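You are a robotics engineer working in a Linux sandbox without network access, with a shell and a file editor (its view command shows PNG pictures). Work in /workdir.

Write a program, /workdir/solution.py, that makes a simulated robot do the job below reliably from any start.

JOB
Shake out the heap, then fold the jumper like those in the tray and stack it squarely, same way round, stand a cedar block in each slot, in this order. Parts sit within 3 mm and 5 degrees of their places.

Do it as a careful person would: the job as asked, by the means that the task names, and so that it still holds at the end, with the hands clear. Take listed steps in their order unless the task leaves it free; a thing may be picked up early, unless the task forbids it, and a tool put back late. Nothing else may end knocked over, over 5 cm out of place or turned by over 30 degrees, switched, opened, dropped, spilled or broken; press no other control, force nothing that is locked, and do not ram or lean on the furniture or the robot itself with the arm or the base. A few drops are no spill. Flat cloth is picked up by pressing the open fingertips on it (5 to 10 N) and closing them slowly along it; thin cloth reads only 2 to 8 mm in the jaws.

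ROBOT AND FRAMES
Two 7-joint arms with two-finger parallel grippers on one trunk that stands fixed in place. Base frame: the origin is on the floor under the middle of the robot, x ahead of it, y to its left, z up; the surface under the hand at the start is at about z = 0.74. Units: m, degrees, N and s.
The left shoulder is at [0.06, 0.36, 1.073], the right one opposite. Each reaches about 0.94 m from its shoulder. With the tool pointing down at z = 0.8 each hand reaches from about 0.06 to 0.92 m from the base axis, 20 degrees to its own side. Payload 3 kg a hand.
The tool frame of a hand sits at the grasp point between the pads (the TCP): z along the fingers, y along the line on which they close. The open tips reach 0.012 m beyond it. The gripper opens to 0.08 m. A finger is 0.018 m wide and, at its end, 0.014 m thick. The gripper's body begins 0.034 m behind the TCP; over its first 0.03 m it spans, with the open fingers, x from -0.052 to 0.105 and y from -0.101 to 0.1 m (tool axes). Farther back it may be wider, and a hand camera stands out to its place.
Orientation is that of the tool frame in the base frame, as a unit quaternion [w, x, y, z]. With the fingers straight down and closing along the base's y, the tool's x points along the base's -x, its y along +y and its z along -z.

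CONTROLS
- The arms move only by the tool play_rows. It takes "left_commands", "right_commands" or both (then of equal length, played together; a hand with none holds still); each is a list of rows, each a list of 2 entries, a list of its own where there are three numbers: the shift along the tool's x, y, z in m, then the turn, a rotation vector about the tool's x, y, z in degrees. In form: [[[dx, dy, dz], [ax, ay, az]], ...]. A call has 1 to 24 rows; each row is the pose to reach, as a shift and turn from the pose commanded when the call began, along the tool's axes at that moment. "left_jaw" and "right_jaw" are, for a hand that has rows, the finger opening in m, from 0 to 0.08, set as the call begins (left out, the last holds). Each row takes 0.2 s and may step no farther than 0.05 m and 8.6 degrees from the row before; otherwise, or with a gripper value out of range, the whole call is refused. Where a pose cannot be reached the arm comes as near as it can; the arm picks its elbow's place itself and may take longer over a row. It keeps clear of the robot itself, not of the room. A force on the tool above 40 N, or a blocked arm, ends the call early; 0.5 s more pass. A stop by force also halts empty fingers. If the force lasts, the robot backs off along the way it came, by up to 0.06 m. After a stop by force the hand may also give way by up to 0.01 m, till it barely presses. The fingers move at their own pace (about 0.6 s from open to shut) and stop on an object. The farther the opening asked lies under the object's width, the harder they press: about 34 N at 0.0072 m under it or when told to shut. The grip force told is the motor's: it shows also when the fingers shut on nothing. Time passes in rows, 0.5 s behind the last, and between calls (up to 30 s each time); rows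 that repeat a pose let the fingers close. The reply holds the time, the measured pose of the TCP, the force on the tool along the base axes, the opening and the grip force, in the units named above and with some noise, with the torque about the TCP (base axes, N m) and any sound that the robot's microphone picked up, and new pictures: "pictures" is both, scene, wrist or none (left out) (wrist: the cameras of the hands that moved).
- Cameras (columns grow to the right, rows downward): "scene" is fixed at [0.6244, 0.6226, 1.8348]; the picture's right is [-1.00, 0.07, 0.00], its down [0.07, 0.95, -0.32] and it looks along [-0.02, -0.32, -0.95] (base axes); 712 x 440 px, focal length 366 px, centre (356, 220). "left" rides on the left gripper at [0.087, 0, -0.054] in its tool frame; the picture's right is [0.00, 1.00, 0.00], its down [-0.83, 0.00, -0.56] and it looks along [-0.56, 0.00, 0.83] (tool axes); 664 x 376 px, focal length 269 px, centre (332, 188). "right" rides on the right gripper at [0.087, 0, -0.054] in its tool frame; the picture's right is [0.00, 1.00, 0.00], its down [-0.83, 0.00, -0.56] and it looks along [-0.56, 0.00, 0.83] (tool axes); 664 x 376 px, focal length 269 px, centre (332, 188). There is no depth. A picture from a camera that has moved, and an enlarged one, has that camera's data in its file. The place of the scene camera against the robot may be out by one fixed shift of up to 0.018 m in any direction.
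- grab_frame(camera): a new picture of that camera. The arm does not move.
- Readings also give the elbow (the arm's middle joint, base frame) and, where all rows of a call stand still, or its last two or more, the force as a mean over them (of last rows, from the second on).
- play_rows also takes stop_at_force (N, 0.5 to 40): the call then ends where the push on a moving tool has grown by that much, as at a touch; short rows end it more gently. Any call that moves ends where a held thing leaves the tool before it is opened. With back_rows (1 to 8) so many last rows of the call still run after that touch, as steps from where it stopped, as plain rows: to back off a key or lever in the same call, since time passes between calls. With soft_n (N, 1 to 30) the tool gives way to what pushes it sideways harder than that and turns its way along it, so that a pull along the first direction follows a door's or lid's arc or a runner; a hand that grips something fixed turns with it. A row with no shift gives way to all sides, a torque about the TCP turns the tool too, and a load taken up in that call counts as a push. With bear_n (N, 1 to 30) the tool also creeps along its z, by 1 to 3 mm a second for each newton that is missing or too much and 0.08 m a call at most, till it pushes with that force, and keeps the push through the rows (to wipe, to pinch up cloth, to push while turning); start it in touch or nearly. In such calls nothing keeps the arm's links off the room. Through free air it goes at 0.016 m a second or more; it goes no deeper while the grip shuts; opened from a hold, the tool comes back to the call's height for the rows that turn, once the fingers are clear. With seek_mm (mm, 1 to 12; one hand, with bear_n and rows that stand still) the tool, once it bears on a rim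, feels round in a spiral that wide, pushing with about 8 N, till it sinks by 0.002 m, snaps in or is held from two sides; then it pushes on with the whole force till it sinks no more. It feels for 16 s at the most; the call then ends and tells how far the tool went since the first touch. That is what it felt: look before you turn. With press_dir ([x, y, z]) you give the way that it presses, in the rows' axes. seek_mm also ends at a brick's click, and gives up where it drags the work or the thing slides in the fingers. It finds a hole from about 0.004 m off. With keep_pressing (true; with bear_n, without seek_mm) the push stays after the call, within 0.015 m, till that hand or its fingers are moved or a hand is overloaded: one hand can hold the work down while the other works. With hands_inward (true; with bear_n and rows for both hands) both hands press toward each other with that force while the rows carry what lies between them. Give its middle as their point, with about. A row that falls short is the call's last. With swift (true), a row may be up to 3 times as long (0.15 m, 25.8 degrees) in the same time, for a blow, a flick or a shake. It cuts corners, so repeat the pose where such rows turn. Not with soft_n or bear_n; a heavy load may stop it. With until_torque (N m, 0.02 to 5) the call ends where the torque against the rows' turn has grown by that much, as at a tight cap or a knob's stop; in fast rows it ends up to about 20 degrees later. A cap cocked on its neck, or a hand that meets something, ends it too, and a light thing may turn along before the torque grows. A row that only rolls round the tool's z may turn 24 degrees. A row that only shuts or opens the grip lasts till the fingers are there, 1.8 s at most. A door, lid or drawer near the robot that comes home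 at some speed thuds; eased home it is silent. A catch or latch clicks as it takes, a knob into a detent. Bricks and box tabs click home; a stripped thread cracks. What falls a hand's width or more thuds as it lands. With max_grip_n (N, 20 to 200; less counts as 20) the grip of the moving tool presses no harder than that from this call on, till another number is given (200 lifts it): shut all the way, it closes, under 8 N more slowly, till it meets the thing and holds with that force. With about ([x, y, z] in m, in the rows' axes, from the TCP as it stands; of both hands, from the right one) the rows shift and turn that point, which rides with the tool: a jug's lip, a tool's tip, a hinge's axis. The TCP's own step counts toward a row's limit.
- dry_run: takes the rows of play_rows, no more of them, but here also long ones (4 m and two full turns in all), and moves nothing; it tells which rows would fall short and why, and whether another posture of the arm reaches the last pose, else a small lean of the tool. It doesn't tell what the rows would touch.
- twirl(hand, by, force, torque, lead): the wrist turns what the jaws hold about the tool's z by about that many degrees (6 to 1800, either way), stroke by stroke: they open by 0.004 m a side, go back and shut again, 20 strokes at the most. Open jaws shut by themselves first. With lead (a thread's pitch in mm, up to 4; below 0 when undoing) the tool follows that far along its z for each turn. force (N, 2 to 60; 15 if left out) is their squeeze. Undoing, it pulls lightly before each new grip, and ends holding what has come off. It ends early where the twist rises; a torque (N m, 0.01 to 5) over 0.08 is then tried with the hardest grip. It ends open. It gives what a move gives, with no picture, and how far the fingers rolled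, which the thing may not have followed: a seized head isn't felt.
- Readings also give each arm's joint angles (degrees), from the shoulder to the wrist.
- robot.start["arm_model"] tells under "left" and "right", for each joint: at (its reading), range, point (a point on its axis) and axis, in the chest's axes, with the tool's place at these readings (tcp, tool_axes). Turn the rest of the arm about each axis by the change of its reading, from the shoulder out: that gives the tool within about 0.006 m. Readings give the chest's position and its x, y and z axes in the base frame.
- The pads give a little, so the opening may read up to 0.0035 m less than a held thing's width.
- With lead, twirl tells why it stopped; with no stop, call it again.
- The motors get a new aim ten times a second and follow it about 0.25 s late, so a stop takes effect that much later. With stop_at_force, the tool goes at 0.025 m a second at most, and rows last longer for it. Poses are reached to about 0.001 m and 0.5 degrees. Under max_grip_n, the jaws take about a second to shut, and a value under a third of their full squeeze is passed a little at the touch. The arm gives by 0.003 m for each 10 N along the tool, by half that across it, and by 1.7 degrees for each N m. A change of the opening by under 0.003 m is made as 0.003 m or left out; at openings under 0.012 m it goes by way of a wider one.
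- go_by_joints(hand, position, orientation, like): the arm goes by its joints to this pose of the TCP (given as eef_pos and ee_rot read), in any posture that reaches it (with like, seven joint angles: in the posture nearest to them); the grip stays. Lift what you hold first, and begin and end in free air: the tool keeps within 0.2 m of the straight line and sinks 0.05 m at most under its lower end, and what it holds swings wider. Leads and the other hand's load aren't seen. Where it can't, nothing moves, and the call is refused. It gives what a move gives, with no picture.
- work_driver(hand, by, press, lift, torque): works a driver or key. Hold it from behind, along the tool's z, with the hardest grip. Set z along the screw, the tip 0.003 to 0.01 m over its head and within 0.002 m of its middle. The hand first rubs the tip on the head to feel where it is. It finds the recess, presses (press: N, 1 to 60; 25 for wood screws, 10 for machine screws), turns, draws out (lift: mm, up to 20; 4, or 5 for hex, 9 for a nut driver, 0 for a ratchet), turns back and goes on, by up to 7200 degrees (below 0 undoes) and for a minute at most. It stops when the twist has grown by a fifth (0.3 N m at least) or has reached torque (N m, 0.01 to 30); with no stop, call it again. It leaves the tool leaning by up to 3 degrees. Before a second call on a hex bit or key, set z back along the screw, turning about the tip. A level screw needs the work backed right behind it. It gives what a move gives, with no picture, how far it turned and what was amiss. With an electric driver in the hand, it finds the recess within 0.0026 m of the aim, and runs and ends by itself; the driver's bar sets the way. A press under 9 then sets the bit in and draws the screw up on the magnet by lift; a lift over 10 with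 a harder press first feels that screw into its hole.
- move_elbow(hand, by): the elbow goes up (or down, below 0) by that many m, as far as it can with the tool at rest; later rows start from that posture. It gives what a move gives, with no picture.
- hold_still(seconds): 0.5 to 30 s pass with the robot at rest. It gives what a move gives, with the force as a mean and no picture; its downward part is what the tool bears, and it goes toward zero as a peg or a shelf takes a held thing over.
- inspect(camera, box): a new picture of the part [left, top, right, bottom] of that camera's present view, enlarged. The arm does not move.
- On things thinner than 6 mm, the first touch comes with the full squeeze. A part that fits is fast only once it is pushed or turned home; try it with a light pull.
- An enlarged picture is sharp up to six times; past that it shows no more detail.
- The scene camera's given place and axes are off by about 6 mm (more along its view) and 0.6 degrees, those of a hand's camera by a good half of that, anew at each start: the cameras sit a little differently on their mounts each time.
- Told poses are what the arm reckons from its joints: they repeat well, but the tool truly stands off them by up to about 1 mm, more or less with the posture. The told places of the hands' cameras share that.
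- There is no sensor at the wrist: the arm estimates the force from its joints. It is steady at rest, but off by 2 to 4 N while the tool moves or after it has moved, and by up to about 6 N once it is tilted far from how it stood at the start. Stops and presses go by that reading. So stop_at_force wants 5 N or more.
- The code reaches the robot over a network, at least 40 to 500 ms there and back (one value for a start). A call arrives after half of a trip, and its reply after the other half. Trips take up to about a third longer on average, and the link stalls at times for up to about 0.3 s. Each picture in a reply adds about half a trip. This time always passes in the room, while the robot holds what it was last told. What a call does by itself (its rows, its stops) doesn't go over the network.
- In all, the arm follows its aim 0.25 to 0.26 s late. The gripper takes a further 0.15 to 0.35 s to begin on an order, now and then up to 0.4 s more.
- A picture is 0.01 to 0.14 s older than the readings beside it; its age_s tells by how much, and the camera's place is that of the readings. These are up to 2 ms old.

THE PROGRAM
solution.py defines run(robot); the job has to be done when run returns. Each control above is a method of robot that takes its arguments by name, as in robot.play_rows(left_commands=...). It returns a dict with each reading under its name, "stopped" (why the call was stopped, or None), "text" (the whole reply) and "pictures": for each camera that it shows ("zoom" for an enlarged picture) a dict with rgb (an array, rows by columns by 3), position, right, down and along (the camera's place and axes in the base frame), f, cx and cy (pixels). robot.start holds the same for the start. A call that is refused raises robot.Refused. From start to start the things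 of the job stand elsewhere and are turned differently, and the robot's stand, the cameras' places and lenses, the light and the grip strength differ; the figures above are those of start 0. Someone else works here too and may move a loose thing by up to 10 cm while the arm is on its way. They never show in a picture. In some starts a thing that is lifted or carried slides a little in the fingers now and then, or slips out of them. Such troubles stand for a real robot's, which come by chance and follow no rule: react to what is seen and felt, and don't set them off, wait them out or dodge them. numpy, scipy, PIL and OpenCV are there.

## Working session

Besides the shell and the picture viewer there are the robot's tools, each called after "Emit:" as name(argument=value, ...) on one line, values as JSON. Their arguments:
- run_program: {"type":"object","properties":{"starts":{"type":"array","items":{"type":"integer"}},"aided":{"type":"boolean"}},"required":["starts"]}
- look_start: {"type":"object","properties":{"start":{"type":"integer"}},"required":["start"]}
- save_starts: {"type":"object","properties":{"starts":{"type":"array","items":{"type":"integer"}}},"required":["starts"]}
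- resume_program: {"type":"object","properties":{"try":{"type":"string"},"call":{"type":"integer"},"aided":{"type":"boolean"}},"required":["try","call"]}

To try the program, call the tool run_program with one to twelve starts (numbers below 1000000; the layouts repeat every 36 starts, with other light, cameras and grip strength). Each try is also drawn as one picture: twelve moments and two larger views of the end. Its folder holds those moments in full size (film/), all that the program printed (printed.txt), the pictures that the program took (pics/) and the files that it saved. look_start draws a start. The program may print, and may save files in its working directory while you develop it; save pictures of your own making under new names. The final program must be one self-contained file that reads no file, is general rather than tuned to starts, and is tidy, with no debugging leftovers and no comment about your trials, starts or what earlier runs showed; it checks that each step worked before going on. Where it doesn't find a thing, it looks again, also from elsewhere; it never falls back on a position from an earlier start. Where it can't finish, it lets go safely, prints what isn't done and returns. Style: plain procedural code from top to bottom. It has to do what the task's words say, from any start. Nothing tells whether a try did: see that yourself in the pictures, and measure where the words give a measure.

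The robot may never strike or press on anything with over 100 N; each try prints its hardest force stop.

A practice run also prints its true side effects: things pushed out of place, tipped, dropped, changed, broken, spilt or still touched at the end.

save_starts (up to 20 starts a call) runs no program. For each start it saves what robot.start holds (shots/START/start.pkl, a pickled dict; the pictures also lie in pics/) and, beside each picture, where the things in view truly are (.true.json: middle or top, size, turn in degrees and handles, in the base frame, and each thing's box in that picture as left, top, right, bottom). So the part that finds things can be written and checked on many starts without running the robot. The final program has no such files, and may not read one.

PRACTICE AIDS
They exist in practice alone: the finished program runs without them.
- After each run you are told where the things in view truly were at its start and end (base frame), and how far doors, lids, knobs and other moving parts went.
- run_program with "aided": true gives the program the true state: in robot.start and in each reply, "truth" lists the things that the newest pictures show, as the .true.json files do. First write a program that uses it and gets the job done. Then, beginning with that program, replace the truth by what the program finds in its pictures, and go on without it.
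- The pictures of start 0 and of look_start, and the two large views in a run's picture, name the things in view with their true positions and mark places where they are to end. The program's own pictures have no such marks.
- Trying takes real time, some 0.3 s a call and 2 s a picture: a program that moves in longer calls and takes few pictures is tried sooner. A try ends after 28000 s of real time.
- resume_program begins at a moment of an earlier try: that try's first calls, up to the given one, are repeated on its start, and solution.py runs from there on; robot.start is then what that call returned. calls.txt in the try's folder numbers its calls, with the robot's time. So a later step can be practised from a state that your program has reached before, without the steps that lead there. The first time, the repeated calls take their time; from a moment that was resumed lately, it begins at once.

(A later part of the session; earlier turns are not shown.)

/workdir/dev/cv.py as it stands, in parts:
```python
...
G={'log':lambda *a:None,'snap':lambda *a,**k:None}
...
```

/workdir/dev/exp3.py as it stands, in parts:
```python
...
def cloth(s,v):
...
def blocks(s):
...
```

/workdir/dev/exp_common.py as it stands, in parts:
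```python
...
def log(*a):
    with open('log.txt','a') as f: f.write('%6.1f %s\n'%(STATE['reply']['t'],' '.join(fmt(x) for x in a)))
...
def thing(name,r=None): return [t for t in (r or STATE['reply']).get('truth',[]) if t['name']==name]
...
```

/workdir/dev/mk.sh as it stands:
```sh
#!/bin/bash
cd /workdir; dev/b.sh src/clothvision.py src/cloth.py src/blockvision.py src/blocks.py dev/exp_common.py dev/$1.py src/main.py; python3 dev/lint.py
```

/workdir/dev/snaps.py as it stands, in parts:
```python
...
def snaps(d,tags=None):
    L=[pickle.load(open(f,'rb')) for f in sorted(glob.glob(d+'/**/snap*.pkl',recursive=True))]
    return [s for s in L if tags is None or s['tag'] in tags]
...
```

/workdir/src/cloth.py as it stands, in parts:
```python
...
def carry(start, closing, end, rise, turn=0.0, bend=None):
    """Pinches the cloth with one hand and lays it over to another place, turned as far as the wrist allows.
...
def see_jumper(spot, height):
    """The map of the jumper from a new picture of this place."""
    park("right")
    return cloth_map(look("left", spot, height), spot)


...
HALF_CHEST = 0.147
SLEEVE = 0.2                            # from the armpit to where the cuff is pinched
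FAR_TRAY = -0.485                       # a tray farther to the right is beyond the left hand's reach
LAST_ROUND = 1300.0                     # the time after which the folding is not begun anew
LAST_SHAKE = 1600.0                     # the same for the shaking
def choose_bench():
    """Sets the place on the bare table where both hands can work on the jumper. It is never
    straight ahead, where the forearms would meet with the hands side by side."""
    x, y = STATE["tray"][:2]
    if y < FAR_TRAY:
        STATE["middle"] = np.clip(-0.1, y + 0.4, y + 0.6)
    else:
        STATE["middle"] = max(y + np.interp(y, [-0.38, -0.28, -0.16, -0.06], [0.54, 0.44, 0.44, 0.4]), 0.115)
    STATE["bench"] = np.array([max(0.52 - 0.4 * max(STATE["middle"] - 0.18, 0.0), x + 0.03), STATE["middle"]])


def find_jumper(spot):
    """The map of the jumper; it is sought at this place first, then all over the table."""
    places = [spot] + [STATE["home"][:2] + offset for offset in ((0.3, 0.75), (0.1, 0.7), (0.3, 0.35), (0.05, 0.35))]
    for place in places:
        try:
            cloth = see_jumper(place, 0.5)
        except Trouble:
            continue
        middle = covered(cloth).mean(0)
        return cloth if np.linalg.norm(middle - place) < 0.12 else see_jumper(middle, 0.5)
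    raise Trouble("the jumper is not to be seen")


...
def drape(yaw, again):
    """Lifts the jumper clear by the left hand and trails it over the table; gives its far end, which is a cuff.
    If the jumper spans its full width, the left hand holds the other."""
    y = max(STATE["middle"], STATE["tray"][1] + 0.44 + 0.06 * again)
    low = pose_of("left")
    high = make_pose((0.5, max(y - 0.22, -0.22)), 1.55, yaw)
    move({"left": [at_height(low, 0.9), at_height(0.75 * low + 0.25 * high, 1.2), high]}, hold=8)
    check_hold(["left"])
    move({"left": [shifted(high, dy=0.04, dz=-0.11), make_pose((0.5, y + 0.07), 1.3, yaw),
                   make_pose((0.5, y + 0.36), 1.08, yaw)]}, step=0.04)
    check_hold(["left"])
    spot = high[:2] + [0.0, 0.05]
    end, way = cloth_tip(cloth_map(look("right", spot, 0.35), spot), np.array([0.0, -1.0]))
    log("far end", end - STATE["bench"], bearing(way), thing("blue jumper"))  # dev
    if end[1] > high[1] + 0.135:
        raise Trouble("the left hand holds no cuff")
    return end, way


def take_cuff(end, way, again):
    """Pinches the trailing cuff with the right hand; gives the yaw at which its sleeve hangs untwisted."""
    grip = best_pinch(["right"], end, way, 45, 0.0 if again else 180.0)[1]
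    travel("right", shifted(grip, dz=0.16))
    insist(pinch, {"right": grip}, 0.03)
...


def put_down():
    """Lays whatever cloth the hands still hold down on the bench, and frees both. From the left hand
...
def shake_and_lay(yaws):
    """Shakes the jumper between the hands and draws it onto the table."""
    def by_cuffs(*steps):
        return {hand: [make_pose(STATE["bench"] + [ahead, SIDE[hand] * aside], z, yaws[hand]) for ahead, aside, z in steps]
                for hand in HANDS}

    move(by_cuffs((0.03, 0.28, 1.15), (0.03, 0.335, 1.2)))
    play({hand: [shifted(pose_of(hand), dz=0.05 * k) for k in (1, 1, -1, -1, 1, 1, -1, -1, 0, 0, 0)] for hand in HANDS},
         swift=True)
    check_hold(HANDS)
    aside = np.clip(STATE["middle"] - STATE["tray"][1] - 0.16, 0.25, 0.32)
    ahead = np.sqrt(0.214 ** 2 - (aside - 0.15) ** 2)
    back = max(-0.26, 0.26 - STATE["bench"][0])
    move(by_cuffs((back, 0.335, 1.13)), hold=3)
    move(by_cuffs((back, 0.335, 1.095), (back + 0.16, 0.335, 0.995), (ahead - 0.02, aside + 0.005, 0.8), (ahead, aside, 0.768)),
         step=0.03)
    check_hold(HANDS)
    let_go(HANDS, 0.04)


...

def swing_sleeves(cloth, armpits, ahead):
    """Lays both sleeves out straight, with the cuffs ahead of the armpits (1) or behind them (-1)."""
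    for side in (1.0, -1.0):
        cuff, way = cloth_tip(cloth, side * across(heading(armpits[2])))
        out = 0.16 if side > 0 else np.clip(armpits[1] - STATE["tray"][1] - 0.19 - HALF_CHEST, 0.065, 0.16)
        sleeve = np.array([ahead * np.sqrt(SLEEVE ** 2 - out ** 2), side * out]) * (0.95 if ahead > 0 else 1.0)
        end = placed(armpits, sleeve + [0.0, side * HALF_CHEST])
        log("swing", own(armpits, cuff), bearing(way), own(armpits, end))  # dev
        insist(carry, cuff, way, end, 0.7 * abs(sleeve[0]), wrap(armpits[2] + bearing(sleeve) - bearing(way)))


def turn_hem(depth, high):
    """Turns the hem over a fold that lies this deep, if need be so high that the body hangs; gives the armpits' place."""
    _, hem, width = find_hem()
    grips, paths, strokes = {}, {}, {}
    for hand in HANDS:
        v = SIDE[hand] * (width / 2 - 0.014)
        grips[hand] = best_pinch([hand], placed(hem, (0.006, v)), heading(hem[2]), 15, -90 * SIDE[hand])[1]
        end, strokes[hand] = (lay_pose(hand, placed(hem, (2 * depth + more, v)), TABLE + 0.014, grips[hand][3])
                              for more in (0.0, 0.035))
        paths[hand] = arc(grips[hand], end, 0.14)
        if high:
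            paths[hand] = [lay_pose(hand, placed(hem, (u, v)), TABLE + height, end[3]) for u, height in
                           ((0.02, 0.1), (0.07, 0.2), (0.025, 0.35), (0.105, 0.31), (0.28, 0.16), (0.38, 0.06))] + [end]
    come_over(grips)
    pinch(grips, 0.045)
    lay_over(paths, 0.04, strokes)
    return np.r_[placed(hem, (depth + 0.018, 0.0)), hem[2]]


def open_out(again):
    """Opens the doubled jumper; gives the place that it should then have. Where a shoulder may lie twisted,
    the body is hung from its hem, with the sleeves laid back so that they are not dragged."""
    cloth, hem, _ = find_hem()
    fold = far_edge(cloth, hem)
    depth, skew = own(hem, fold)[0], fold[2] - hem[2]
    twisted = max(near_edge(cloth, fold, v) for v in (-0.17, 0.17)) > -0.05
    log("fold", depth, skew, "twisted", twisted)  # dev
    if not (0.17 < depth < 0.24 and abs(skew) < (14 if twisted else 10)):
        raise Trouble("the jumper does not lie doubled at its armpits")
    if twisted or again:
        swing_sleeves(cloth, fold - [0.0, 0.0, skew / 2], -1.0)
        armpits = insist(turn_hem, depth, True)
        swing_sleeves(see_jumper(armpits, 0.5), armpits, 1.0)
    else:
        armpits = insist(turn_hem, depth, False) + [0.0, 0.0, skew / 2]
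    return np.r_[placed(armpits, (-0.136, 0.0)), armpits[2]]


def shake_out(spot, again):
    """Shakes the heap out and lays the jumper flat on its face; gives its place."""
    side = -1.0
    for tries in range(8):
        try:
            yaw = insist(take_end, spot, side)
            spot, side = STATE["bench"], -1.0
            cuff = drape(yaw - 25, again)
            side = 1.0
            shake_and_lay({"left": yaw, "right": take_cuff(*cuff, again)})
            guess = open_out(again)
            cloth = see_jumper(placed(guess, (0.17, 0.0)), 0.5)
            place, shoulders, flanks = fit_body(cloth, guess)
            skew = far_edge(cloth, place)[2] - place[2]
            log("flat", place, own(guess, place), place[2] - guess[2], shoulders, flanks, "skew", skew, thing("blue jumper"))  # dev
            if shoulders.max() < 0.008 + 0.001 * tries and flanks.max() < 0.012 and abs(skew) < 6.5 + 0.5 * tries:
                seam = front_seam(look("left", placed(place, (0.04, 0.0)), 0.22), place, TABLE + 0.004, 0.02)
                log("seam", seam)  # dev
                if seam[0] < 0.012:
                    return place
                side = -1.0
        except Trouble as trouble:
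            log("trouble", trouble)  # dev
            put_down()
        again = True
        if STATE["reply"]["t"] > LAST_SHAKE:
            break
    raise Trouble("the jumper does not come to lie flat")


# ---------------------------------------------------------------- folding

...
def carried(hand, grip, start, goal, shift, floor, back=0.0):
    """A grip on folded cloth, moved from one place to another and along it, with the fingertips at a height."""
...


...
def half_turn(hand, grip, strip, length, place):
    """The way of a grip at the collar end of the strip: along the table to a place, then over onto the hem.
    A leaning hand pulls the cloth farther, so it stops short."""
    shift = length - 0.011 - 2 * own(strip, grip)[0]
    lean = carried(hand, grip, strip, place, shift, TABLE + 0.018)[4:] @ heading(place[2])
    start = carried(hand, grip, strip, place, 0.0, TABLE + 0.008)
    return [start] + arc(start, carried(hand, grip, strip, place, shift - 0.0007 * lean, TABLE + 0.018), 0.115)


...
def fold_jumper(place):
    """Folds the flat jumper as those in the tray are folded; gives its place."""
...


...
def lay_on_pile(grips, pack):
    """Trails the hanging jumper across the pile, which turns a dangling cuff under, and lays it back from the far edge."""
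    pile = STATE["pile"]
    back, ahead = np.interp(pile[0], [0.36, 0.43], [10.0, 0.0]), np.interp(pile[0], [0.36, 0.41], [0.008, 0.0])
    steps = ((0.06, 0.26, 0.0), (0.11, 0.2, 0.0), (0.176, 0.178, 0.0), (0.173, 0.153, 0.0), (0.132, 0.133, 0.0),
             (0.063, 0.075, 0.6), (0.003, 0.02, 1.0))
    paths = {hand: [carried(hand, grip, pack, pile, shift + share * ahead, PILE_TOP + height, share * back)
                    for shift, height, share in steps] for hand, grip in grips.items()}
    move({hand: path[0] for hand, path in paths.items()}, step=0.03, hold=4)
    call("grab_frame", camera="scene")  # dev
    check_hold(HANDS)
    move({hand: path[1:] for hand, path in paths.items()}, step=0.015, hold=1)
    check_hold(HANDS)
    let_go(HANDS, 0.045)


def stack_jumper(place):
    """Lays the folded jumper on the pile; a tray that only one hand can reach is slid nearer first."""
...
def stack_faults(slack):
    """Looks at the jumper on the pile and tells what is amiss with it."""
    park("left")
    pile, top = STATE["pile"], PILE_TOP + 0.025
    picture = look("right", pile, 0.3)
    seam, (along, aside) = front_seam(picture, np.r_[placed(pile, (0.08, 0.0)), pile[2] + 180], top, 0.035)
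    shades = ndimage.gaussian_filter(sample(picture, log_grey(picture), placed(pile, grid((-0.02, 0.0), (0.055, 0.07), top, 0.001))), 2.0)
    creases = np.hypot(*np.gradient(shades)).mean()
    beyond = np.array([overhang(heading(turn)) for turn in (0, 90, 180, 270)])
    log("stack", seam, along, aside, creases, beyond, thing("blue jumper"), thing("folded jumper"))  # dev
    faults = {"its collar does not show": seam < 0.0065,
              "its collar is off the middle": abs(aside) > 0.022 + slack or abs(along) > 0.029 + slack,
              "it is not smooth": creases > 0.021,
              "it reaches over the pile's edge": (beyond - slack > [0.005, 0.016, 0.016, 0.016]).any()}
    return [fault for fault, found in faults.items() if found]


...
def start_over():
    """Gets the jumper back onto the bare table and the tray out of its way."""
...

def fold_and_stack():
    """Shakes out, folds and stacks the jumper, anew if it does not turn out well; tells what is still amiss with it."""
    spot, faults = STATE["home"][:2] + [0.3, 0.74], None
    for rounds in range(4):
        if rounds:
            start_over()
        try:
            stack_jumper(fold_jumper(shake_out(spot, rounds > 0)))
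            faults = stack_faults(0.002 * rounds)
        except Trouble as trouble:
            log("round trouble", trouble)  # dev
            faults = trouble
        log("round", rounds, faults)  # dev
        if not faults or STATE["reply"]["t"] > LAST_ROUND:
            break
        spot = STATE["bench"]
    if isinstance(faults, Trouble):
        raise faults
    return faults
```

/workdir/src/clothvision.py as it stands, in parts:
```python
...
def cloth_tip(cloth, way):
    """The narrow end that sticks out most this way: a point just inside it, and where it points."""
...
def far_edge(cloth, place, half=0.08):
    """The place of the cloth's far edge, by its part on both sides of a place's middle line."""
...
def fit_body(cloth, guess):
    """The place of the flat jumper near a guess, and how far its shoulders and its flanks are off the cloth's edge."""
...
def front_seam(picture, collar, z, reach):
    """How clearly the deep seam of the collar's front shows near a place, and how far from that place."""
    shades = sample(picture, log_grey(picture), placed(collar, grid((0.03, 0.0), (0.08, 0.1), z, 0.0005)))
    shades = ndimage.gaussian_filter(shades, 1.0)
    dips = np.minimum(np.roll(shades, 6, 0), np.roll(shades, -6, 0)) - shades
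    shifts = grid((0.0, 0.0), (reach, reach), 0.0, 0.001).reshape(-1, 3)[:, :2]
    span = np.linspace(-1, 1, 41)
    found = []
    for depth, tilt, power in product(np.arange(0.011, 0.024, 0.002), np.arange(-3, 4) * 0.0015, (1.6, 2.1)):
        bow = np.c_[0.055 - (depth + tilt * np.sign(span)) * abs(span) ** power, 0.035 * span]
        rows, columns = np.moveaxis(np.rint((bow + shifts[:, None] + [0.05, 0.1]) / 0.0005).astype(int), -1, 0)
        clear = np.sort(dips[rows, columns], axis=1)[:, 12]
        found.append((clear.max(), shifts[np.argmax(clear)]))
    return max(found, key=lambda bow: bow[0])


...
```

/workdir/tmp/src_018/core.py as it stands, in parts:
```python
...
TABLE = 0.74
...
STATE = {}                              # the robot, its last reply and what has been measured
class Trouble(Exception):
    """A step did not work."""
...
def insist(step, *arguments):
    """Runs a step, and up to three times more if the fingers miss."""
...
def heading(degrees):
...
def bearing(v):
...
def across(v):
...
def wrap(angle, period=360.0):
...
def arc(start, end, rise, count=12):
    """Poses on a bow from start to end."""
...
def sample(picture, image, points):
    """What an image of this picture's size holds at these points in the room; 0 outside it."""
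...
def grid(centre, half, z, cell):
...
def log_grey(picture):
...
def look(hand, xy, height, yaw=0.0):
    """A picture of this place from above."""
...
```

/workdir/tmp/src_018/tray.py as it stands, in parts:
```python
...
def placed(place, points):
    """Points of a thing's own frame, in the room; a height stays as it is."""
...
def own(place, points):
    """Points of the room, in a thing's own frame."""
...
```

```bash
cd /workdir && cp -r src tmp/src_019 && python3 - <<'EOF'
import re
p='src/clothvision.py'; s=open(p).read()
s=s.replace("shifts = grid((0.0, 0.0), (reach, reach), 0.0, 0.001).reshape(-1, 3)[:, :2]\n    span","shifts = grid((0.0, 0.0), reach, 0.0, 0.001).reshape(-1, 3)[:, :2]\n    span")
open(p,'w').write(s)
p='src/cloth.py'; s=open(p).read()
def rep(a,b):
    global s
    assert s.count(a)==1,(a,s.count(a)); s=s.replace(a,b)
rep("place, TABLE + 0.004, 0.02)","place, TABLE + 0.004, (0.02, 0.02))")
rep("np.r_[placed(pile, (0.08, 0.0)), pile[2] + 180], top, 0.035)","np.r_[placed(pile, (0.068, 0.0)), pile[2] + 180], top, (0.025, 0.035))")
rep("abs(along) > 0.029 + slack","along > 0.017 + slack")
rep("np.clip(-0.1, y + 0.4, y + 0.6)","np.clip(-0.1, y + 0.4, y + 0.55)")
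rep("""    y = max(STATE["middle"], STATE["tray"][1] + 0.44 + 0.06 * again)""","""    y = max(STATE["middle"], STATE["tray"][1] + 0.44 + 0.06 * again, -0.11)""")
rep("""FAR_TRAY = -0.485 ""","""CLEAR = (0.19, 0.87)                    # where a cuff may lie, left of the tray's middle: short of the table's edge
FAR_TRAY = -0.485 """)
rep("""    aside = np.clip(STATE["middle"] - STATE["tray"][1] - 0.16, 0.25, 0.32)
""","""    aside = np.clip(min(room_beside(STATE["middle"], -1.0) + 0.03, room_beside(STATE["middle"], 1.0)), 0.25, 0.32)
""")
rep('''def find_jumper(spot):''','''def room_beside(y, side):
    """How far the bare table reaches to one side of this line."""
    return side * (STATE["tray"][1] + CLEAR[side > 0] - y)


def find_jumper(spot):''')
a=s.index("def swing_sleeves("); b=s.index("def turn_hem(")
s=s[:a]+'''def swing_sleeve(armpits, side, ahead):
    """Lays a sleeve out straight, with its cuff ahead of the armpit (1) or behind it (-1)."""
    cuff, way = cloth_tip(see_jumper(armpits, 0.5), side * across(heading(armpits[2])))
    out = np.clip(room_beside(armpits[1], side) - HALF_CHEST, 0.065, 0.16)
    sleeve = np.array([ahead * np.sqrt(SLEEVE ** 2 - out ** 2), side * out]) * (0.95 if ahead > 0 else 1.0)
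    end = placed(armpits, sleeve + [0.0, side * HALF_CHEST])
    log("swing", own(armpits, cuff), bearing(way), own(armpits, end))  # dev
    carry(cuff, way, end, 0.7 * abs(sleeve[0]), wrap(armpits[2] + bearing(sleeve) - bearing(way)))


'''+s[b:]
rep("""        swing_sleeves(cloth, fold - [0.0, 0.0, skew / 2], -1.0)
        armpits = insist(turn_hem, depth, True)
        swing_sleeves(see_jumper(armpits, 0.5), armpits, 1.0)
""","""        for side in (1.0, -1.0):
            insist(swing_sleeve, fold - [0.0, 0.0, skew / 2], side, -1.0)
        armpits = insist(turn_hem, depth, True)
        for side in (1.0, -1.0):
            insist(swing_sleeve, armpits, side, 1.0)
""")
rep('''    A leaning hand pulls the cloth farther, so it stops short."""
    shift = length - 0.011 - 2 * own(strip, grip)[0]
    lean = carried(hand, grip, strip, place, shift, TABLE + 0.018)[4:] @ heading(place[2])
    start = carried(hand, grip, strip, place, 0.0, TABLE + 0.008)
    return [start] + arc(start, carried(hand, grip, strip, place, shift - 0.0007 * lean, TABLE + 0.018), 0.115)
''','''    A leaning hand pulls the cloth farther, so it stops short; the upper sleeve makes the right side bulge."""
    shift = length - 0.011 - 2 * own(strip, grip)[0]
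    goal = np.r_[placed(place, (0.0, -0.005)), place[2]]
    lean = carried(hand, grip, strip, goal, shift, TABLE + 0.018)[4:] @ heading(place[2])
    start = carried(hand, grip, strip, place, 0.0, TABLE + 0.008)
    return [start] + arc(start, carried(hand, grip, strip, goal, shift - 0.0007 * lean, TABLE + 0.018), 0.115)
''')
open(p,'w').write(s)
EOF
cat > tmp/t44.py <<'EOF'
import sys; sys.path.insert(0,'/workdir/dev')
from cv import *
import re
def arr(l,k=0): return np.array(eval(re.findall(r'\[[^\[\]]*\]',l)[k]))
def key(l,k,n=0):
    m=re.findall(k+r': (\[\[.*?\]\]|\[[^\[\]]*\])',l); return np.array(eval(m[n])) if m else None
for run in sys.argv[1:]:
  for d in sorted(glob.glob(f'/workdir/runs/{run}_start*')):
    L=snaps(d); txt=open(d+'/log.txt').read().split('\n')
    for i,l in enumerate(txt):
        if ' stack ' not in l: continue
        pile=arr([x for x in txt[:i] if ' pile ' in x][-1]); t=float(l.split()[0])
        s=min((s for s in L if s['tag']=='stack_faults'),key=lambda s:abs(s['t']-t))
        seam,(al,asd)=G['front_seam'](s['pic'],np.r_[G['placed'](pile,(0.068,0.0)),pile[2]+180],G['PILE_TOP']+0.025,(0.025,0.035))
        print(d[-11:],l.split()[2:5],'new %.4f %.3f %.3f'%(seam,al,asd),'true',np.rint(1000*G['own'](pile,key(l,'neck'))))
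EOF
python3 tmp/t44.py 017 018 019; cat src/blocks.py src/blockvision.py
```

```text
017_start39 ['0.0698', '0.0170', '-0.0260'] new 0.0760 0.005 -0.026 true [65. 21.]
017_start39 ['0.0749', '0.0100', '0.0000'] new 0.0775 -0.002 0.000 true [68.  0.]
017_start40 ['0.0414', '0.0070', '-0.0070'] new 0.0403 -0.005 -0.007 true [74. 10.]
017_start42 ['0.0231', '0.0130', '-0.0110'] new 0.0227 -0.001 -0.011 true [65. 17.]
017_start43 ['0.0139', '0.0200', '-0.0080'] new 0.0133 0.008 -0.008 true [66.  8.]
017_start48 ['0.0256', '0.0090', '-0.0010'] new 0.0261 -0.003 -0.001 true [74. -7.]
017_start54 ['-0.0063', '0.0120', '-0.0060'] new -0.0073 0.000 -0.006 true [ 18. -41.]
017_start55 ['-0.0030', '-0.0310', '-0.0350'] new -0.0122 -0.022 -0.032 true [55. 40.]
017_start56 ['0.0522', '0.0100', '-0.0200'] new 0.0512 -0.002 -0.020 true [71. 23.]
017_start56 ['0.0150', '0.0080', '-0.0190'] new 0.0143 -0.004 -0.019 true [79. 16.]
017_start59 ['0.0491', '0.0160', '-0.0110'] new 0.0483 0.004 -0.011 true [78.  3.]
017_start59 ['0.0127', '-0.0310', '-0.0280'] new 0.0025 0.013 0.005 true [65. 10.]
017_start61 ['0.0077', '0.0180', '0.0060'] new 0.0088 0.006 0.006 true [68. -2.]
017_start61 ['0.0550', '0.0160', '0.0060'] new 0.0557 0.004 0.006 true [68. -6.]
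017_start67 ['0.0232', '0.0190', '-0.0040'] new 0.0205 0.006 -0.006 true [66. -1.]
017_start67 ['0.0609', '0.0110', '-0.0010'] new 0.0605 -0.001 0.002 true [76. -4.]
017_start69 ['0.0485', '0.0240', '-0.0110'] new 0.0516 0.012 -0.011 true [61.  6.]
18_start100 ['0.0468', '0.0160', '0.0170'] new 0.0464 0.004 0.017 true [ 68. -21.]
18_start102 ['0.0669', '0.0330', '0.0040'] new 0.0671 0.021 0.004 true [51. -1.]
18_start106 ['0.0589', '0.0260', '0.0090'] new 0.0584 0.014 0.009 true [ 57. -21.]
018_start73 ['0.0650', '0.0290', '0.0040'] new 0.0659 0.017 0.004 true [ 62. -10.]
018_start74 ['0.0725', '0.0210', '-0.0090'] new 0.0699 0.009 -0.009 true [67.  7.]
018_start77 ['0.0461', '0.0160', '-0.0140'] new 0.0469 0.004 -0.014 true [67. 15.]
018_start85 ['0.0826', '0.0200', '0.0120'] new 0.0785 0.008 0.012 true [54. -7.]
018_start87 ['0.0681', '0.0260', '0.0070'] new 0.0647 0.014 0.007 true [ 60. -13.]
018_start90 ['0.0637', '0.0140', '0.0140'] new 0.0671 0.002 0.014 true [ 71. -11.]
018_start92 ['0.0472', '0.0090', '-0.0120'] new 0.0479 -0.004 -0.014 true [76. 11.]
018_start93 ['0.0590', '0.0100', '-0.0130'] new 0.0605 -0.002 -0.013 true [61. 11.]
19_start108 ['0.0297', '0.0060', '0.0120'] new 0.0304 -0.006 0.010 true [ 70. -15.]
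19_start109 ['0.0365', '0.0160', '-0.0110'] new 0.0362 0.004 -0.012 true [68. 14.]
19_start110 ['0.0866', '0.0190', '-0.0140'] new 0.0848 0.007 -0.014 true [54. 12.]
19_start113 ['0.0467', '0.0090', '-0.0100'] new 0.0461 -0.003 -0.010 true [74.  8.]
19_start121 ['0.0230', '-0.0200', '-0.0050'] new 0.0171 0.000 -0.009 true [65.  5.]
19_start126 ['0.0489', '0.0240', '-0.0050'] new 0.0494 0.012 -0.005 true [61.  3.]
19_start128 ['0.0552', '-0.0080', '-0.0230'] new 0.0596 -0.020 -0.020 true [81. 15.]
19_start134 ['0.0498', '-0.0340', '-0.0060'] new 0.0473 0.011 -0.012 true [62. 10.]
19_start142 ['0.0356', '0.0170', '-0.0240'] new 0.0387 0.005 -0.026 true [74. 21.]
19_start144 ['0.0483', '0.0170', '-0.0140'] new 0.0475 0.005 -0.014 true [73.  8.]
# ---------------------------------------------------------------- standing the blocks
# A hold is a block's middle in the tool's axes and its pitch between the pads.

CARRY = BOARD + 0.11                    # the TCP with a held block just above standing ones


def holds_block():
    return reading("right", "width") > 0.015 and reading("right", "grip_force") > 10


def slot_place(k):
    return np.r_[placed(STATE["tray"], SLOTS[k]), STATE["tray"][2]]


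def free_place():
    """A bare spot beside the tray, turned so that the hand can lie over it."""
    xy = np.array([0.48, max(STATE["tray"][1] + 0.32, -0.1)])
    return np.r_[xy, bearing(xy - SHOULDER["right"][:2]) + 90.0]


def empty_slots():
    """Looks at the slots and tells in which of them no block stands."""
    picture = with_cedar(look("right", placed(STATE["tray"], (0.125, 0.0)), 0.22, STATE["tray"][2] + 150))
    tray, _, support = fit_tray([picture], STATE["tray"])
    if support < 40:
        check_tray()
        picture = with_cedar(look("right", placed(STATE["tray"], (0.125, 0.0)), 0.22, STATE["tray"][2] + 90))
        tray = fit_tray([picture], STATE["tray"])[0]
    STATE["tray"] = tray
    fits = [fit_block([picture], slot_place(k), TRAY_TOP + SEATED[2] / 2, SEATED) for k in range(4)]
    log("slots", tray, support, [(round(f["share"], 2), np.round(own(slot_place(k), f["place"][:2]), 4), round(f["z"], 4)) for k, f in enumerate(fits)])  # dev
    return [k for k, fit in enumerate(fits) if fit["share"] < 0.4 or abs(wrap(fit["place"][2] - tray[2])) > 12
            or np.linalg.norm(fit["place"][:2] - slot_place(k)[:2]) > 0.006]


def find_blocks(spots, empty):
    """The loose blocks at the first of these spots that has any; blocks that lie askew come last."""
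    seated = [block_corners(np.r_[slot_place(k), TRAY_TOP + SEATED[2] / 2], SEATED + 0.006)
              for k in range(4) if k not in empty]
    views = []
    for spot in spots:
        views.append([with_cedar(look("right", spot + [dx, 0.0], 0.33, 90.0), seated) for dx in (-0.09, 0.05)])
        blocks = blocks_in(views[-1], spot, (0.22, 0.15), 0.55)
        log("blocks", blocks)  # dev
        if blocks:
            return blocks
    for spot, pictures in zip(spots, views):
        blocks = blocks_in(pictures, spot, (0.22, 0.15), 0.3)
        if blocks:
            return blocks
    raise Trouble("no more blocks are to be seen")


def clearance(pose, opening, points):
    """How far these points keep from the open fingers and from the gripper's body."""
    x, y, z = rotation(pose).inv().apply(points - pose[:3]).T
    fingers = np.max([abs(x) - 0.009, abs(abs(y) - opening / 2 - 0.008) - 0.008, z - 0.012], axis=0)
    body = np.max([abs(x - 0.0265) - 0.0785, abs(y) - 0.1, z + 0.034], axis=0)
    return min(fingers.min(), body.min() + 0.002)


def top_face(place, size, z):
    x, y = np.meshgrid(*[np.linspace(-side / 2, side / 2, int(side / 0.005) + 2) for side in size[:2]])
    return placed(place, np.stack([x, y, z + 0 * x], -1).reshape(-1, 3))


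def best_grip(blocks, empty, failed):
    """The block that is best taken next, the pose for it, its width between the pads and the jaws' opening."""
    fixed = [top_face(slot_place(k), STANDING, BOARD + 0.05) for k in range(4) if k not in empty]
    fixed += [top_face(STATE["tray"], 2 * TRAY_HALF, TRAY_TOP), top_face(STATE["pile"], np.full(2, 0.2), 0.835)]
    choices = []
    for block in blocks:
        xy, turn, size = block["place"][:2], block["place"][2], block["size"]
        points = np.concatenate(fixed + [top_face(b["place"], b["size"], b["z"] + b["size"][2] / 2)
                                         for b in blocks if b is not block])
        points = points[np.argsort(np.linalg.norm(points[:, :2] - xy, axis=1))[:1500]]
        lying = 0.0 if size is STANDING else 0.006
        for width, closing, handicap in ((size[1], turn + 90, lying), (size[0], turn, lying + 0.009)):
            for yaw in jaw_yaws("right", xy, heading(closing)):
                for depth, gap in ((0.005, 0.012), (0.005, 0.007), (-0.002, 0.012), (-0.002, 0.007)):
                    pose = within_reach("right", make_pose(xy, block["z"] + size[2] / 2 - depth, yaw))
                    room = min(clearance(pose, width + gap, points), 0.005)
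                    score = room - 6 * max(0.002 - room, 0.0) - handicap + 0.3 * depth + 0.6 * gap
                    score -= 5e-6 * abs(yaw - 150) + 2e-4 * np.linalg.norm(pose[4:])
                    score -= sum(0.012 + 0.006 * (abs(old[2] - pose[2]) < 0.004) for old in failed
                                 if np.linalg.norm(old[:2] - xy) < 0.01 and abs(wrap(old[3] - yaw, 180.0)) < 30)
                    choices.append((score, block, pose, width, width + gap))
    return max(choices, key=lambda choice: choice[0])[1:]


def grip_block(pose, opening):
    """Comes down on a block from just above it, shuts on it and lifts it."""
    move({"right": shifted(pose, dz=0.027)}, jaw={"right": opening}, hold=1)
    if move({"right": pose}, stop_at_force=8)["stopped"]:
        if pose_of("right")[2] > pose[2] + 0.009:
            raise Missed("a finger met something beside the block")
        move({"right": shifted(pose_of("right"), dz=0.002)})
    set_jaws({"right": 0.0}, max_grip_n=35)
    if not holds_block():
        raise Missed("the block is not between the pads")
    move({"right": at_height(pose, max(CARRY, pose[2] + 0.03))}, step=0.03)


def pick_block(block, pose, opening):
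    """Checks from close by that the block is still there and picks it up; gives the hold."""
    travel("right", at_height(pose, 0.93))
    move({"right": shifted(pose, dz=0.045)}, hold=1, jaw={"right": 0.06}, pictures="wrist")
    snap(picture_of("right"))  # dev
    seen = fit_block([with_cedar(picture_of("right"))], block["place"], block["z"], block["size"])
    log("pick", block, seen, pose, opening)  # dev
    if seen["share"] < 0.55 * block["share"] or np.linalg.norm(seen["place"][:2] - block["place"][:2]) > 0.007:
        raise Trouble("the block is no longer where it stood")
    grip_block(shifted(pose, *(seen["place"][:2] - block["place"][:2]) / 2), opening)
    return np.array([0.0, 0.0, pose[2] - block["z"], pose[4:] @ heading(pose[3])])


def held_corners(hold):
    corners = Rotation.from_rotvec([0.0, hold[3], 0.0], degrees=True).apply(CUBE * (STANDING - 0.0008))
    return reading("right", "eef_pos") + tool_turn("right").apply(hold[:3] + corners)


def measure_hold(hold):
    """Where the block sits between the pads now."""
    picture = with_cedar(picture_of("right"))
    snap(picture_of("right"))  # dev
    fits = [fit_box([picture], held_corners, hold + [0.0, 0.0, dz, pitch], np.array([0.003, 0.001, 0.003, 2.0]))
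            for dz, pitch in ((0.0, 0.0), (0.006, 0.0), (0.003, 12.0), (0.003, -12.0))]
    hold, share = max(fits, key=lambda fit: round(fit[1], 1))
    log("hold", hold, share, reading("right", "width"))  # dev
    if share < 0.4 or abs(hold[3]) > 16:
        raise Trouble("the block sits askew in the fingers")
    return hold


def upright_pose(place, floor, hold):
    """The pose at which the held block stands upright at a place."""
    pose = make_pose(place, floor + STANDING[2] / 2, place[2], heading(place[2]) * hold[3])
    pose[:3] -= rotation(pose).apply(hold[:3])
    return pose


def release_block():
    """Opens just enough to be free of the block and rises."""
    set_jaws({"right": min(reading("right", "width") + 0.009, 0.08)})
    move({"right": [shifted(pose_of("right"), dz=0.025), at_height(pose_of("right"), 0.9)]}, step=0.025)


def set_aside():
    """Sets the held block down on the bare table."""
    place = free_place()
    pose = make_pose(place, CARRY + 0.01, place[2])
    beyond = make_pose((max(pose_of("right")[0], STATE["tray"][0] + 0.16), place[1] - 0.1), pose[2], place[2])
    move({"right": [at_height(pose_of("right"), pose[2]), beyond, pose, at_height(pose, 0.81)]})
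    move({"right": at_height(pose, TOUCH + 0.002)}, stop_at_force=7)
    release_block()


def stand_up():
    """Takes the block that lies at the free place near one end and tips it onto the other."""
    place = free_place()
    way = heading(place[2])
    pose = make_pose(place[:2] - 0.014 * way, TABLE + 0.016, place[2], 19 * way)
    opening = reading("right", "width") + 0.004
    move({"right": shifted(pose, dz=0.07)})
    grip_block(pose, opening)
    tipped = make_pose(place, 0.88, place[2], -62 * way)
    move({"right": [tipped, at_height(tipped, 0.805)]})
    move({"right": at_height(tipped, TABLE + 0.037)}, stop_at_force=7)
    set_jaws({"right": 0.06})
    back = shifted(pose_of("right"), *(0.04 * way), 0.025)
    move({"right": [back, at_height(back, 0.9), make_pose(back, 0.93, place[2])]})


def insert_block(k, hold):
    """Puts the held block into a slot, by one picture of both."""
    for _ in range(3):
        hover = upright_pose(slot_place(k) + [0, 0, 180], TRAY_TOP + 0.012, hold)
        move({"right": [at_height(hover, max(CARRY, pose_of("right")[2])), shifted(hover, dz=0.025)]})
        move({"right": hover}, hold=1, stop_at_force=8, pictures="wrist")
        hold = measure_hold(hold)
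        tray, _, support = fit_tray([picture_of("right")], STATE["tray"])
        log("hover", tray, support)  # dev
        if support > 30:
            STATE["tray"] = tray
        home = upright_pose(slot_place(k) + [0, 0, 180], BOARD, hold)
        move({"right": [shifted(home, dz=0.028), shifted(home, dz=-0.001)]}, stop_at_force=8)
        if 0.004 < pose_of("right")[2] - home[2] < 0.027 and holds_block():
            play({"right": [None] * 3}, bear_n=8, seek_mm=3)
            log("seek")  # dev
        log("in", pose_of("right") - home)  # dev
        if pose_of("right")[2] < home[2] + 0.008:
            release_block()
            return
        move({"right": at_height(pose_of("right"), CARRY)})
    raise Trouble("the block does not go into its slot")


def stand_blocks():
    """Stands a cedar block in each slot; one that lies or is hemmed in goes by way of the bare table."""
    travel("right", view_pose("right", STATE["tray"], 0.3, 90.0))
    board = placed(STATE["home"], (0.27, 0.0))
    spots = [board, board + [0.0, 0.2], board - [0.0, 0.2], free_place()[:2], STATE["tray"][:2] + [0.1, 0.0]]
    empty, blocks, first, failed = empty_slots(), [], [], []
    for _ in range(16):
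        blocks = blocks or find_blocks(first + spots, empty)
        block, pose, width, opening = best_grip(blocks, empty, failed)
        blocks, first = [other for other in blocks if other is not block], []
        try:
            hold = pick_block(block, pose, opening)
            if block["size"] is STANDING and abs(reading("right", "width") - STANDING[1]) < 0.004:
                insert_block(empty[0], hold)
            else:
                blocks, first = [], [free_place()[:2]]
                set_aside()
                if block["size"] is not STANDING and width == block["size"][1] and block["share"] > 0.55:
                    stand_up()
                continue
        except Trouble as trouble:
            log("trouble", trouble)  # dev
            blocks = []
            if isinstance(trouble, Missed):
                failed.append(pose)
            if holds_block():
                first = [free_place()[:2]]
                attempt(set_aside)
        empty = empty_slots()
        if not empty:
            return
    raise Trouble("%d slots are still empty" % len(empty))
# ---------------------------------------------------------------- finding the cedar blocks
# A block is its place, the height of its middle, and its size along its own axes.

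STANDING = np.array([0.022, 0.034, 0.05])
BLOCK_SIZES = (STANDING, np.array([0.05, 0.034, 0.022]), np.array([0.05, 0.022, 0.034]))
SEATED = np.array([0.022, 0.034, 0.028])        # what shows of a block in its slot
CUBE = np.array([[x, y, z] for x in (-0.5, 0.5) for y in (-0.5, 0.5) for z in (-0.5, 0.5)])
BOARD = TABLE + 0.008                           # the floor of the board and of the slots


def block_corners(values, size):
    return placed(values, CUBE * (size - 0.0008) + [0.0, 0.0, values[3]])


def with_cedar(picture, without=()):
    """The picture with each pixel's distance outside the cedar, leaving out the boxes with these corners."""
    mask = (redness(picture) > STATE["wood"] + 0.14).astype(np.uint8)
    mask = cv2.morphologyEx(mask, cv2.MORPH_CLOSE, np.ones((3, 3)))
    for corners in without:
        cv2.fillConvexPoly(mask, cv2.convexHull(project(picture, corners).clip(-2000, 2000).astype(np.int32)), 0)
    distance = ndimage.distance_transform_edt(1 - mask) - ndimage.distance_transform_edt(mask)
    return dict(picture, cedar=ndimage.gaussian_filter(distance - 0.5 + mask, 1.0))


def outline(picture, corners):
    """Points of a box's outline, as weights of its corners, and which of them lie in the picture."""
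    pixels = project(picture, corners)
    hull = cv2.convexHull(pixels.astype(np.float32), returnPoints=False).ravel()
    weights = []
    for a, b in zip(hull, np.roll(hull, 1)):
        count = np.clip(int(np.linalg.norm(pixels[a] - pixels[b]) / 4), 1, 20)
        weights += [np.eye(8)[a] * s + np.eye(8)[b] * (1 - s) for s in np.linspace(0, 1, count + 2)[1:-1]]
    seen = project(picture, np.array(weights) @ corners)
    return np.array(weights), ((seen > 2) & (seen < np.array(picture["cedar"].shape[::-1]) - 2)).all(1)


def fit_box(pictures, corners_at, guess, spread):
    """The values that lay a box's outline on the cedar's, and the share of the outline that fits."""
    def errors(steps):
        corners = corners_at(guess + steps * spread)
        return np.concatenate([sample(picture, picture["cedar"], weights[seen] @ corners)
                               for picture, (weights, seen) in zip(pictures, outlines)])

    def misfit(steps):
        error = errors(steps)
        return np.r_[error / np.sqrt(1 + (error / tolerance) ** 2), 1.5 * steps]

    steps = np.zeros(len(guess))
    for tolerance in (6.0, 2.5, 1.2):
        outlines = [outline(picture, corners_at(guess + steps * spread)) for picture in pictures]
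        steps = least_squares(misfit, steps, max_nfev=10).x
    return guess + steps * spread, (abs(errors(steps)) < 1.6).sum() / sum(len(seen) for _, seen in outlines)


def fit_block(pictures, place, z, size):
    values, share = fit_box(pictures, lambda v: block_corners(v, size), np.r_[place, z], [0.005, 0.005, 30.0, 0.002])
    return {"place": values[:3], "z": values[3], "size": size, "share": share}


def blocks_in(pictures, centre, half, least):
    """The blocks in this part of the table whose outlines fit these pictures by at least a share."""
    points = grid(centre, half, TABLE + 0.018, CELL)
    seen = np.array([in_view(picture, points) for picture in pictures])
    red = np.array([sample(picture, picture["cedar"], points) < 0 for picture in pictures])
    left = seen.any(0) & (red | ~seen).all(0) & (points[..., 0] > STATE["home"][0] - 0.17)
    blocks = []
    for _ in range(8):
        depth = ndimage.distance_transform_edt(left) * CELL
        if depth.max() < 0.007:
            break
        spot = points[np.unravel_index(np.argmax(ndimage.gaussian_filter(depth, 3)), depth.shape)][:2]
        floor = TRAY_TOP if (abs(own(STATE["tray"], spot) - [0.131, 0.0]) < [0.035, 0.13]).all() else BOARD - 0.003
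        block = max((fit_block(pictures, np.r_[spot, turn], floor + size[2] / 2, size)
                     for size in BLOCK_SIZES for turn in (0.0, 60.0, 120.0)), key=lambda b: b["share"])
        left &= np.linalg.norm(points[..., :2] - spot, axis=-1) > 0.014
        if block["share"] > least:
            left &= (abs(own(block["place"], points)) > block["size"][:2] / 2 + 0.006).any(-1)
            if all(np.linalg.norm(block["place"][:2] - b["place"][:2]) > 0.018 for b in blocks):
                blocks.append(block)
    return blocks
```

```bash
cd /workdir && python3 - <<'EOF'
p='src/cloth.py'; s=open(p).read()
def rep(a,b):
    global s
    assert s.count(a)==1,(a,s.count(a)); s=s.replace(a,b)
a=s.index("def shake_out("); b=s.index("# ---------------------------------------------------------------- folding")
s=s[:a]+'''def flat_place(guess, slack):
    """The place of the opened jumper, if its shoulders, its flanks and its hem lie as they should."""
    cloth = see_jumper(placed(guess, (0.17, 0.0)), 0.5)
    place, shoulders, flanks = fit_body(cloth, guess)
    skew = far_edge(cloth, place)[2] - place[2]
    log("flat", place, own(guess, place), place[2] - guess[2], shoulders, flanks, "skew", skew, thing("blue jumper"))  # dev
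    if shoulders.max() > 0.008 + 0.001 * slack or flanks.max() > 0.012 or abs(skew) > 6.5 + 0.5 * slack:
        raise Trouble("the jumper does not lie flat and straight")
    return place


def shake_out(spot, again):
    """Shakes the heap out and lays the jumper flat on its face; gives its place."""
    side = -1.0
    for tries in range(8):
        try:
            yaw = insist(take_end, spot, side)
            spot, side = STATE["bench"], -1.0
            cuff = drape(yaw - 25, again)
            side = 1.0
            shake_and_lay({"left": yaw, "right": take_cuff(*cuff, again)})
            place = flat_place(open_out(again), tries)
            picture = look("left", placed(place, (0.04, 0.0)), 0.22)
            if front_seam(picture, place, TABLE + 0.004, (0.02, 0.02))[0] < 0.012:
                return place
            side = -1.0
            raise Trouble("the jumper lies on its back")
        except Trouble as trouble:
            print("Not shaken out yet: %s." % trouble)
            log("trouble", trouble)  # dev
            put_down()
        again = True
        if STATE["reply"]["t"] > LAST_SHAKE:
            break
    raise Trouble("the jumper does not come to lie flat")


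'''+s[b:]
a=s.index("def fold_and_stack(")
s=s[:a]+'''def fold_and_stack():
    """Shakes out, folds and stacks the jumper, anew if it does not turn out well; tells what is still amiss with it."""
    spot = STATE["home"][:2] + [0.3, 0.74]
    for rounds in range(4):
        stacked = False
        try:
            stack_jumper(fold_jumper(shake_out(spot, rounds > 0)))
            stacked = True
            faults = stack_faults(0.002 * rounds)
        except Trouble as trouble:
            faults = [str(trouble)]
        log("round", rounds, faults)  # dev
        if not faults or rounds == 3 or STATE["reply"]["t"] > LAST_ROUND:
            break
        print("Beginning anew: %s." % ", ".join(faults))
        start_over()
        spot = STATE["bench"]
    if not stacked:
        raise Trouble(faults[0])
    return faults
'''
rep('''    """Trails the hanging jumper across the pile, which turns a dangling cuff under, and lays it back from the far edge."""''',
    '''    """Trails the hanging jumper across the pile, and lays it back onto it from the far edge."""''')
rep('''    shades = ndimage.gaussian_filter(sample(picture, log_grey(picture), placed(pile, grid((-0.02, 0.0), (0.055, 0.07), top, 0.001))), 2.0)
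    creases = np.hypot(*np.gradient(shades)).mean()
''','''    shades = sample(picture, log_grey(picture), placed(pile, grid((-0.02, 0.0), (0.055, 0.07), top, 0.001)))
    creases = np.hypot(*np.gradient(ndimage.gaussian_filter(shades, 2.0))).mean()
''')
rep('''    seam, (along, aside) = front_seam(picture, np.r_[placed(pile, (0.068, 0.0)), pile[2] + 180], top, (0.025, 0.035))
''','''    collar = np.r_[placed(pile, (0.068, 0.0)), pile[2] + 180]
    seam, (along, aside) = front_seam(picture, collar, top, (0.025, 0.035))
''')
open(p,'w').write(s)
p='src/blocks.py'; s=open(p).read()
rep('''            log("trouble", trouble)  # dev
''','''            print("A block is not stood yet: %s." % trouble)
            log("trouble", trouble)  # dev
''')
open(p,'w').write(s)
EOF
cat dev/b.sh dev/lint.py dev/mk.sh; cat dev/dry.py | head -120
```

```text
#!/bin/bash
cd /workdir; python3 dev/build.py src/core.py src/tray.py src/survey.py "$@"
# undefined global names and unused top-level names
import ast,sys,builtins,symtable
src=open('/workdir/solution.py').read(); st=symtable.symtable(src,'s','exec'); G={s.get_name() for s in st.get_symbols() if s.is_assigned() or s.is_imported() or s.is_namespace()}
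used=set()
def walk(t):
    for s in t.get_symbols():
        if s.is_global() and s.is_referenced():
            used.add(s.get_name())
            if s.get_name() not in G and not hasattr(builtins,s.get_name()): print('undefined',s.get_name(),'in',t.get_name())
    for c in t.get_children(): walk(c)
walk(st); print('unused',sorted(G-used-{'run'}))
#!/bin/bash
cd /workdir; dev/b.sh src/clothvision.py src/cloth.py src/blockvision.py src/blocks.py dev/exp_common.py dev/$1.py src/main.py; python3 dev/lint.py
# dry rehearsal of solution.py with synthetic cloth maps: Python errors, reach, body height
import sys,os,json,re; sys.path.insert(0,'/workdir/dev'); os.chdir('/workdir/tmp')
from fake import *; import cv2
TR=eval(os.popen("cd /workdir; python3 - <<'X'\nimport re\nexec(open('dev/build.py').read().split('final=')[0]); print(TR)\nX").read())
for st in map(int,sys.argv[1:]):
    G={}; exec(open('/workdir/solution.py').read(),G); S=G['STATE']; x0,y0=TR.get(st,(.482,-.36))
    pic=dict(pickle.load(open(f'/workdir/shots/{st}/start.pkl','rb'))['pictures']['left'])
    rob=Fake(st,pic); G['snap']=lambda *a,**k:None; worst={}
    def names():
        f=sys._getframe(1); N=[]
        while f: N.append(f.f_code.co_name); f=f.f_back
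        return N
    def trace(paths,options):
        N=[n for n in names()[1:] if n not in('play','move','travel','trace','attempt','set_jaws','let_go','pinch','carry','come_over','park','see_jumper','<dictcomp>','swing','insist','lay_over')][0]
        for h,P in paths.items():
            for p in list(P)+[G['pose_of'](h)]:
                if p is None: continue
                w=worst.setdefault(N+h[0],[0,0,9,999]); w[:]=[max(w[0],np.linalg.norm(p[4:])),max(w[1],G['overreach'](h,p)),min(w[2],G['body_height'](p)),min(w[3],G['wrist_room'](h,p,p[3]))]
    G['trace']=trace
    def ft(): S['tray']=np.r_[x0,y0,0.]; S['wood']=0
    G['find_tray']=ft; G['check_tray']=lambda:(pic,np.r_[S['tray'][:2]-[0.026,0],0.])
    def sl(goal): S['tray']=goal
    G['slide_tray']=sl; G['front_seam']=lambda *a:(0.0,(0,0)); G['overhang']=lambda w:(G['look']('right',G['placed'](S['pile'],0.102*w),0.36),0.0)[1]
    def cm(picture,centre,half=(0.3,0.5)):
        N=names(); P=G['grid'](centre,half,0.744,0.002)[...,:2]; b=S['bench']; m=np.zeros(P.shape[:2],np.uint8)
        def poly(Q): cv2.fillPoly(m,[((np.array(Q)-P[0,0])/0.002)[:,::-1].astype(np.int32)],1)
        def sym(Q,o): Q=np.array(Q); poly(np.r_[Q,Q[::-1]*[1,-1]]+o)
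        F=b+[-0.135,0]
        if 'take_end' in N or 'find_jumper' in N: c=np.array([x0+0.37,y0+0.74]); poly(c+[[.1,.1],[.1,-.1],[.01,-.1],[.01,-.125],[-.01,-.125],[-.01,-.1],[-.1,-.1],[-.1,.1]])
        elif 'drape' in N: poly([[.48,centre[1]],[.52,centre[1]],[.6,b[1]+.3],[.4,b[1]+.3]])
        elif 'find_hem' in N: sym([[-.21,.128],[-.09,.147],[0.1,.3],[0.13,0.28],[0,.15]],b+[0.0,0])
        elif 'open_out' in N: sym([[0,.045],[.04,.15],[-0.01,.3],[.025,.32],[.155,.149],[.25,.143],[.353,.124]],F+[0.017,0])
        elif 'shake_out' in N: sym([[0,.045],[.045,.15],[.27,.35],[.3,.31],[.155,.149],[.25,.143],[.353,.124]],F+[0.017,0])
        elif 'fold_side' in N:
            S['n']=S.get('n',0)+1
            if S['n']%2: sym([[0,.045],[.03,.09],[.17,.27],[.2,.25],[.15,.09],[.353,.12]],F)
            else: sym([[0,.09],[.353,.09]],F)
        elif 'tuck_in' in N or 'take_shoulders' in N: sym([[0,.09],[.353,.09]],F)
        else: sym([[.175,.09],[.35,.09]],F)
        return P,m>0
    G['cloth_map']=cm
    if 'stand_blocks' in G: G['stand_blocks']=lambda:None
    print('==',st,x0,y0); G['run'](rob)
    print('  ',rob.calls,'calls;',' '.join('%s:%d/%d/%d/%d'%(k,w[0],1000*w[1],1000*(w[2]-0.74),w[3]) for k,w in worst.items() if w[0]>22 or w[1]>0.001 or w[2]<0.748 or w[3]<20))
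```

```bash
cd /workdir && dev/b.sh src/clothvision.py src/cloth.py src/blockvision.py src/blocks.py src/main.py --final; python3 dev/lint.py; wc solution.py; awk 'length>120{print FILENAME": "FNR": "length}' solution.py; grep -n -E "# dev|log\(|snap\(|trace\(|thing\(" solution.py | grep -v np.log; head -20 solution.py; (for s in 21 28 2 0 13 20 18; do timeout 500 python3 dev/dry.py $s > tmp/dry_$s.txt 2>&1 & done; wait); for s in 21 28 2 0 13 20 18; do sort -u tmp/dry_$s.txt | cut -c1-600; done
```

```text
unused ['LENGTH']
 1600  9272 73808 solution.py
solution.py: 794: 121
solution.py: 920: 123
solution.py: 931: 128
solution.py: 958: 122
solution.py: 1221: 124
from itertools import product

import cv2
import numpy as np
from scipy import ndimage
from scipy.optimize import least_squares
from scipy.spatial.transform import Rotation

HANDS = ("left", "right")
SIDE = {"left": 1.0, "right": -1.0}
OTHER = {"left": "right", "right": "left"}
SHOULDER = {"left": np.array([0.06, 0.36, 1.073]), "right": np.array([0.06, -0.36, 1.073])}
ARM_SPAN = (0.235, 0.697)               # shoulder to wrist: nearly folded, nearly straight
TABLE = 0.74
TOUCH = TABLE + 0.012                   # the TCP with the fingertips on the table
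CAMERA_ON_HAND = np.array([0.087, 0.0, -0.054])
HAND_BODY = np.array([[x, side * y, -0.034] for x, y in ((-0.052, 0.05), (-0.025, 0.1), (0.025, 0.1), (0.105, 0.05))
                      for side in (-1, 1)])
CELL = 0.002                            # the mesh of a map of the table
FINGERS_DOWN = Rotation.from_matrix(np.diag([-1.0, 1.0, -1.0]))
   544 calls; 
== 21 0.382 -0.71
Beginning anew: its collar does not show.
Not done neatly: the jumper is stacked, but its collar does not show.
   541 calls; 
== 28 0.382 -0.51
Beginning anew: its collar does not show.
Not done neatly: the jumper is stacked, but its collar does not show.
   732 calls; 
== 2 0.432 -0.46
Beginning anew: its collar does not show.
Not done neatly: the jumper is stacked, but its collar does not show.
   728 calls; 
== 0 0.432 -0.06
Beginning anew: its collar does not show.
Not done neatly: the jumper is stacked, but its collar does not show.
   728 calls; 
== 13 0.532 -0.36
Beginning anew: its collar does not show.
Not done neatly: the jumper is stacked, but its collar does not show.
   732 calls; 
== 20 0.382 -0.46
Beginning anew: its collar does not show.
Not done neatly: the jumper is stacked, but its collar does not show.
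   541 calls; 
== 18 0.432 -0.56
Beginning anew: its collar does not show, it is not smooth.
Not done neatly: the jumper is stacked, but it is not smooth.
Not done neatly: the jumper is stacked, but its collar does not show.
```

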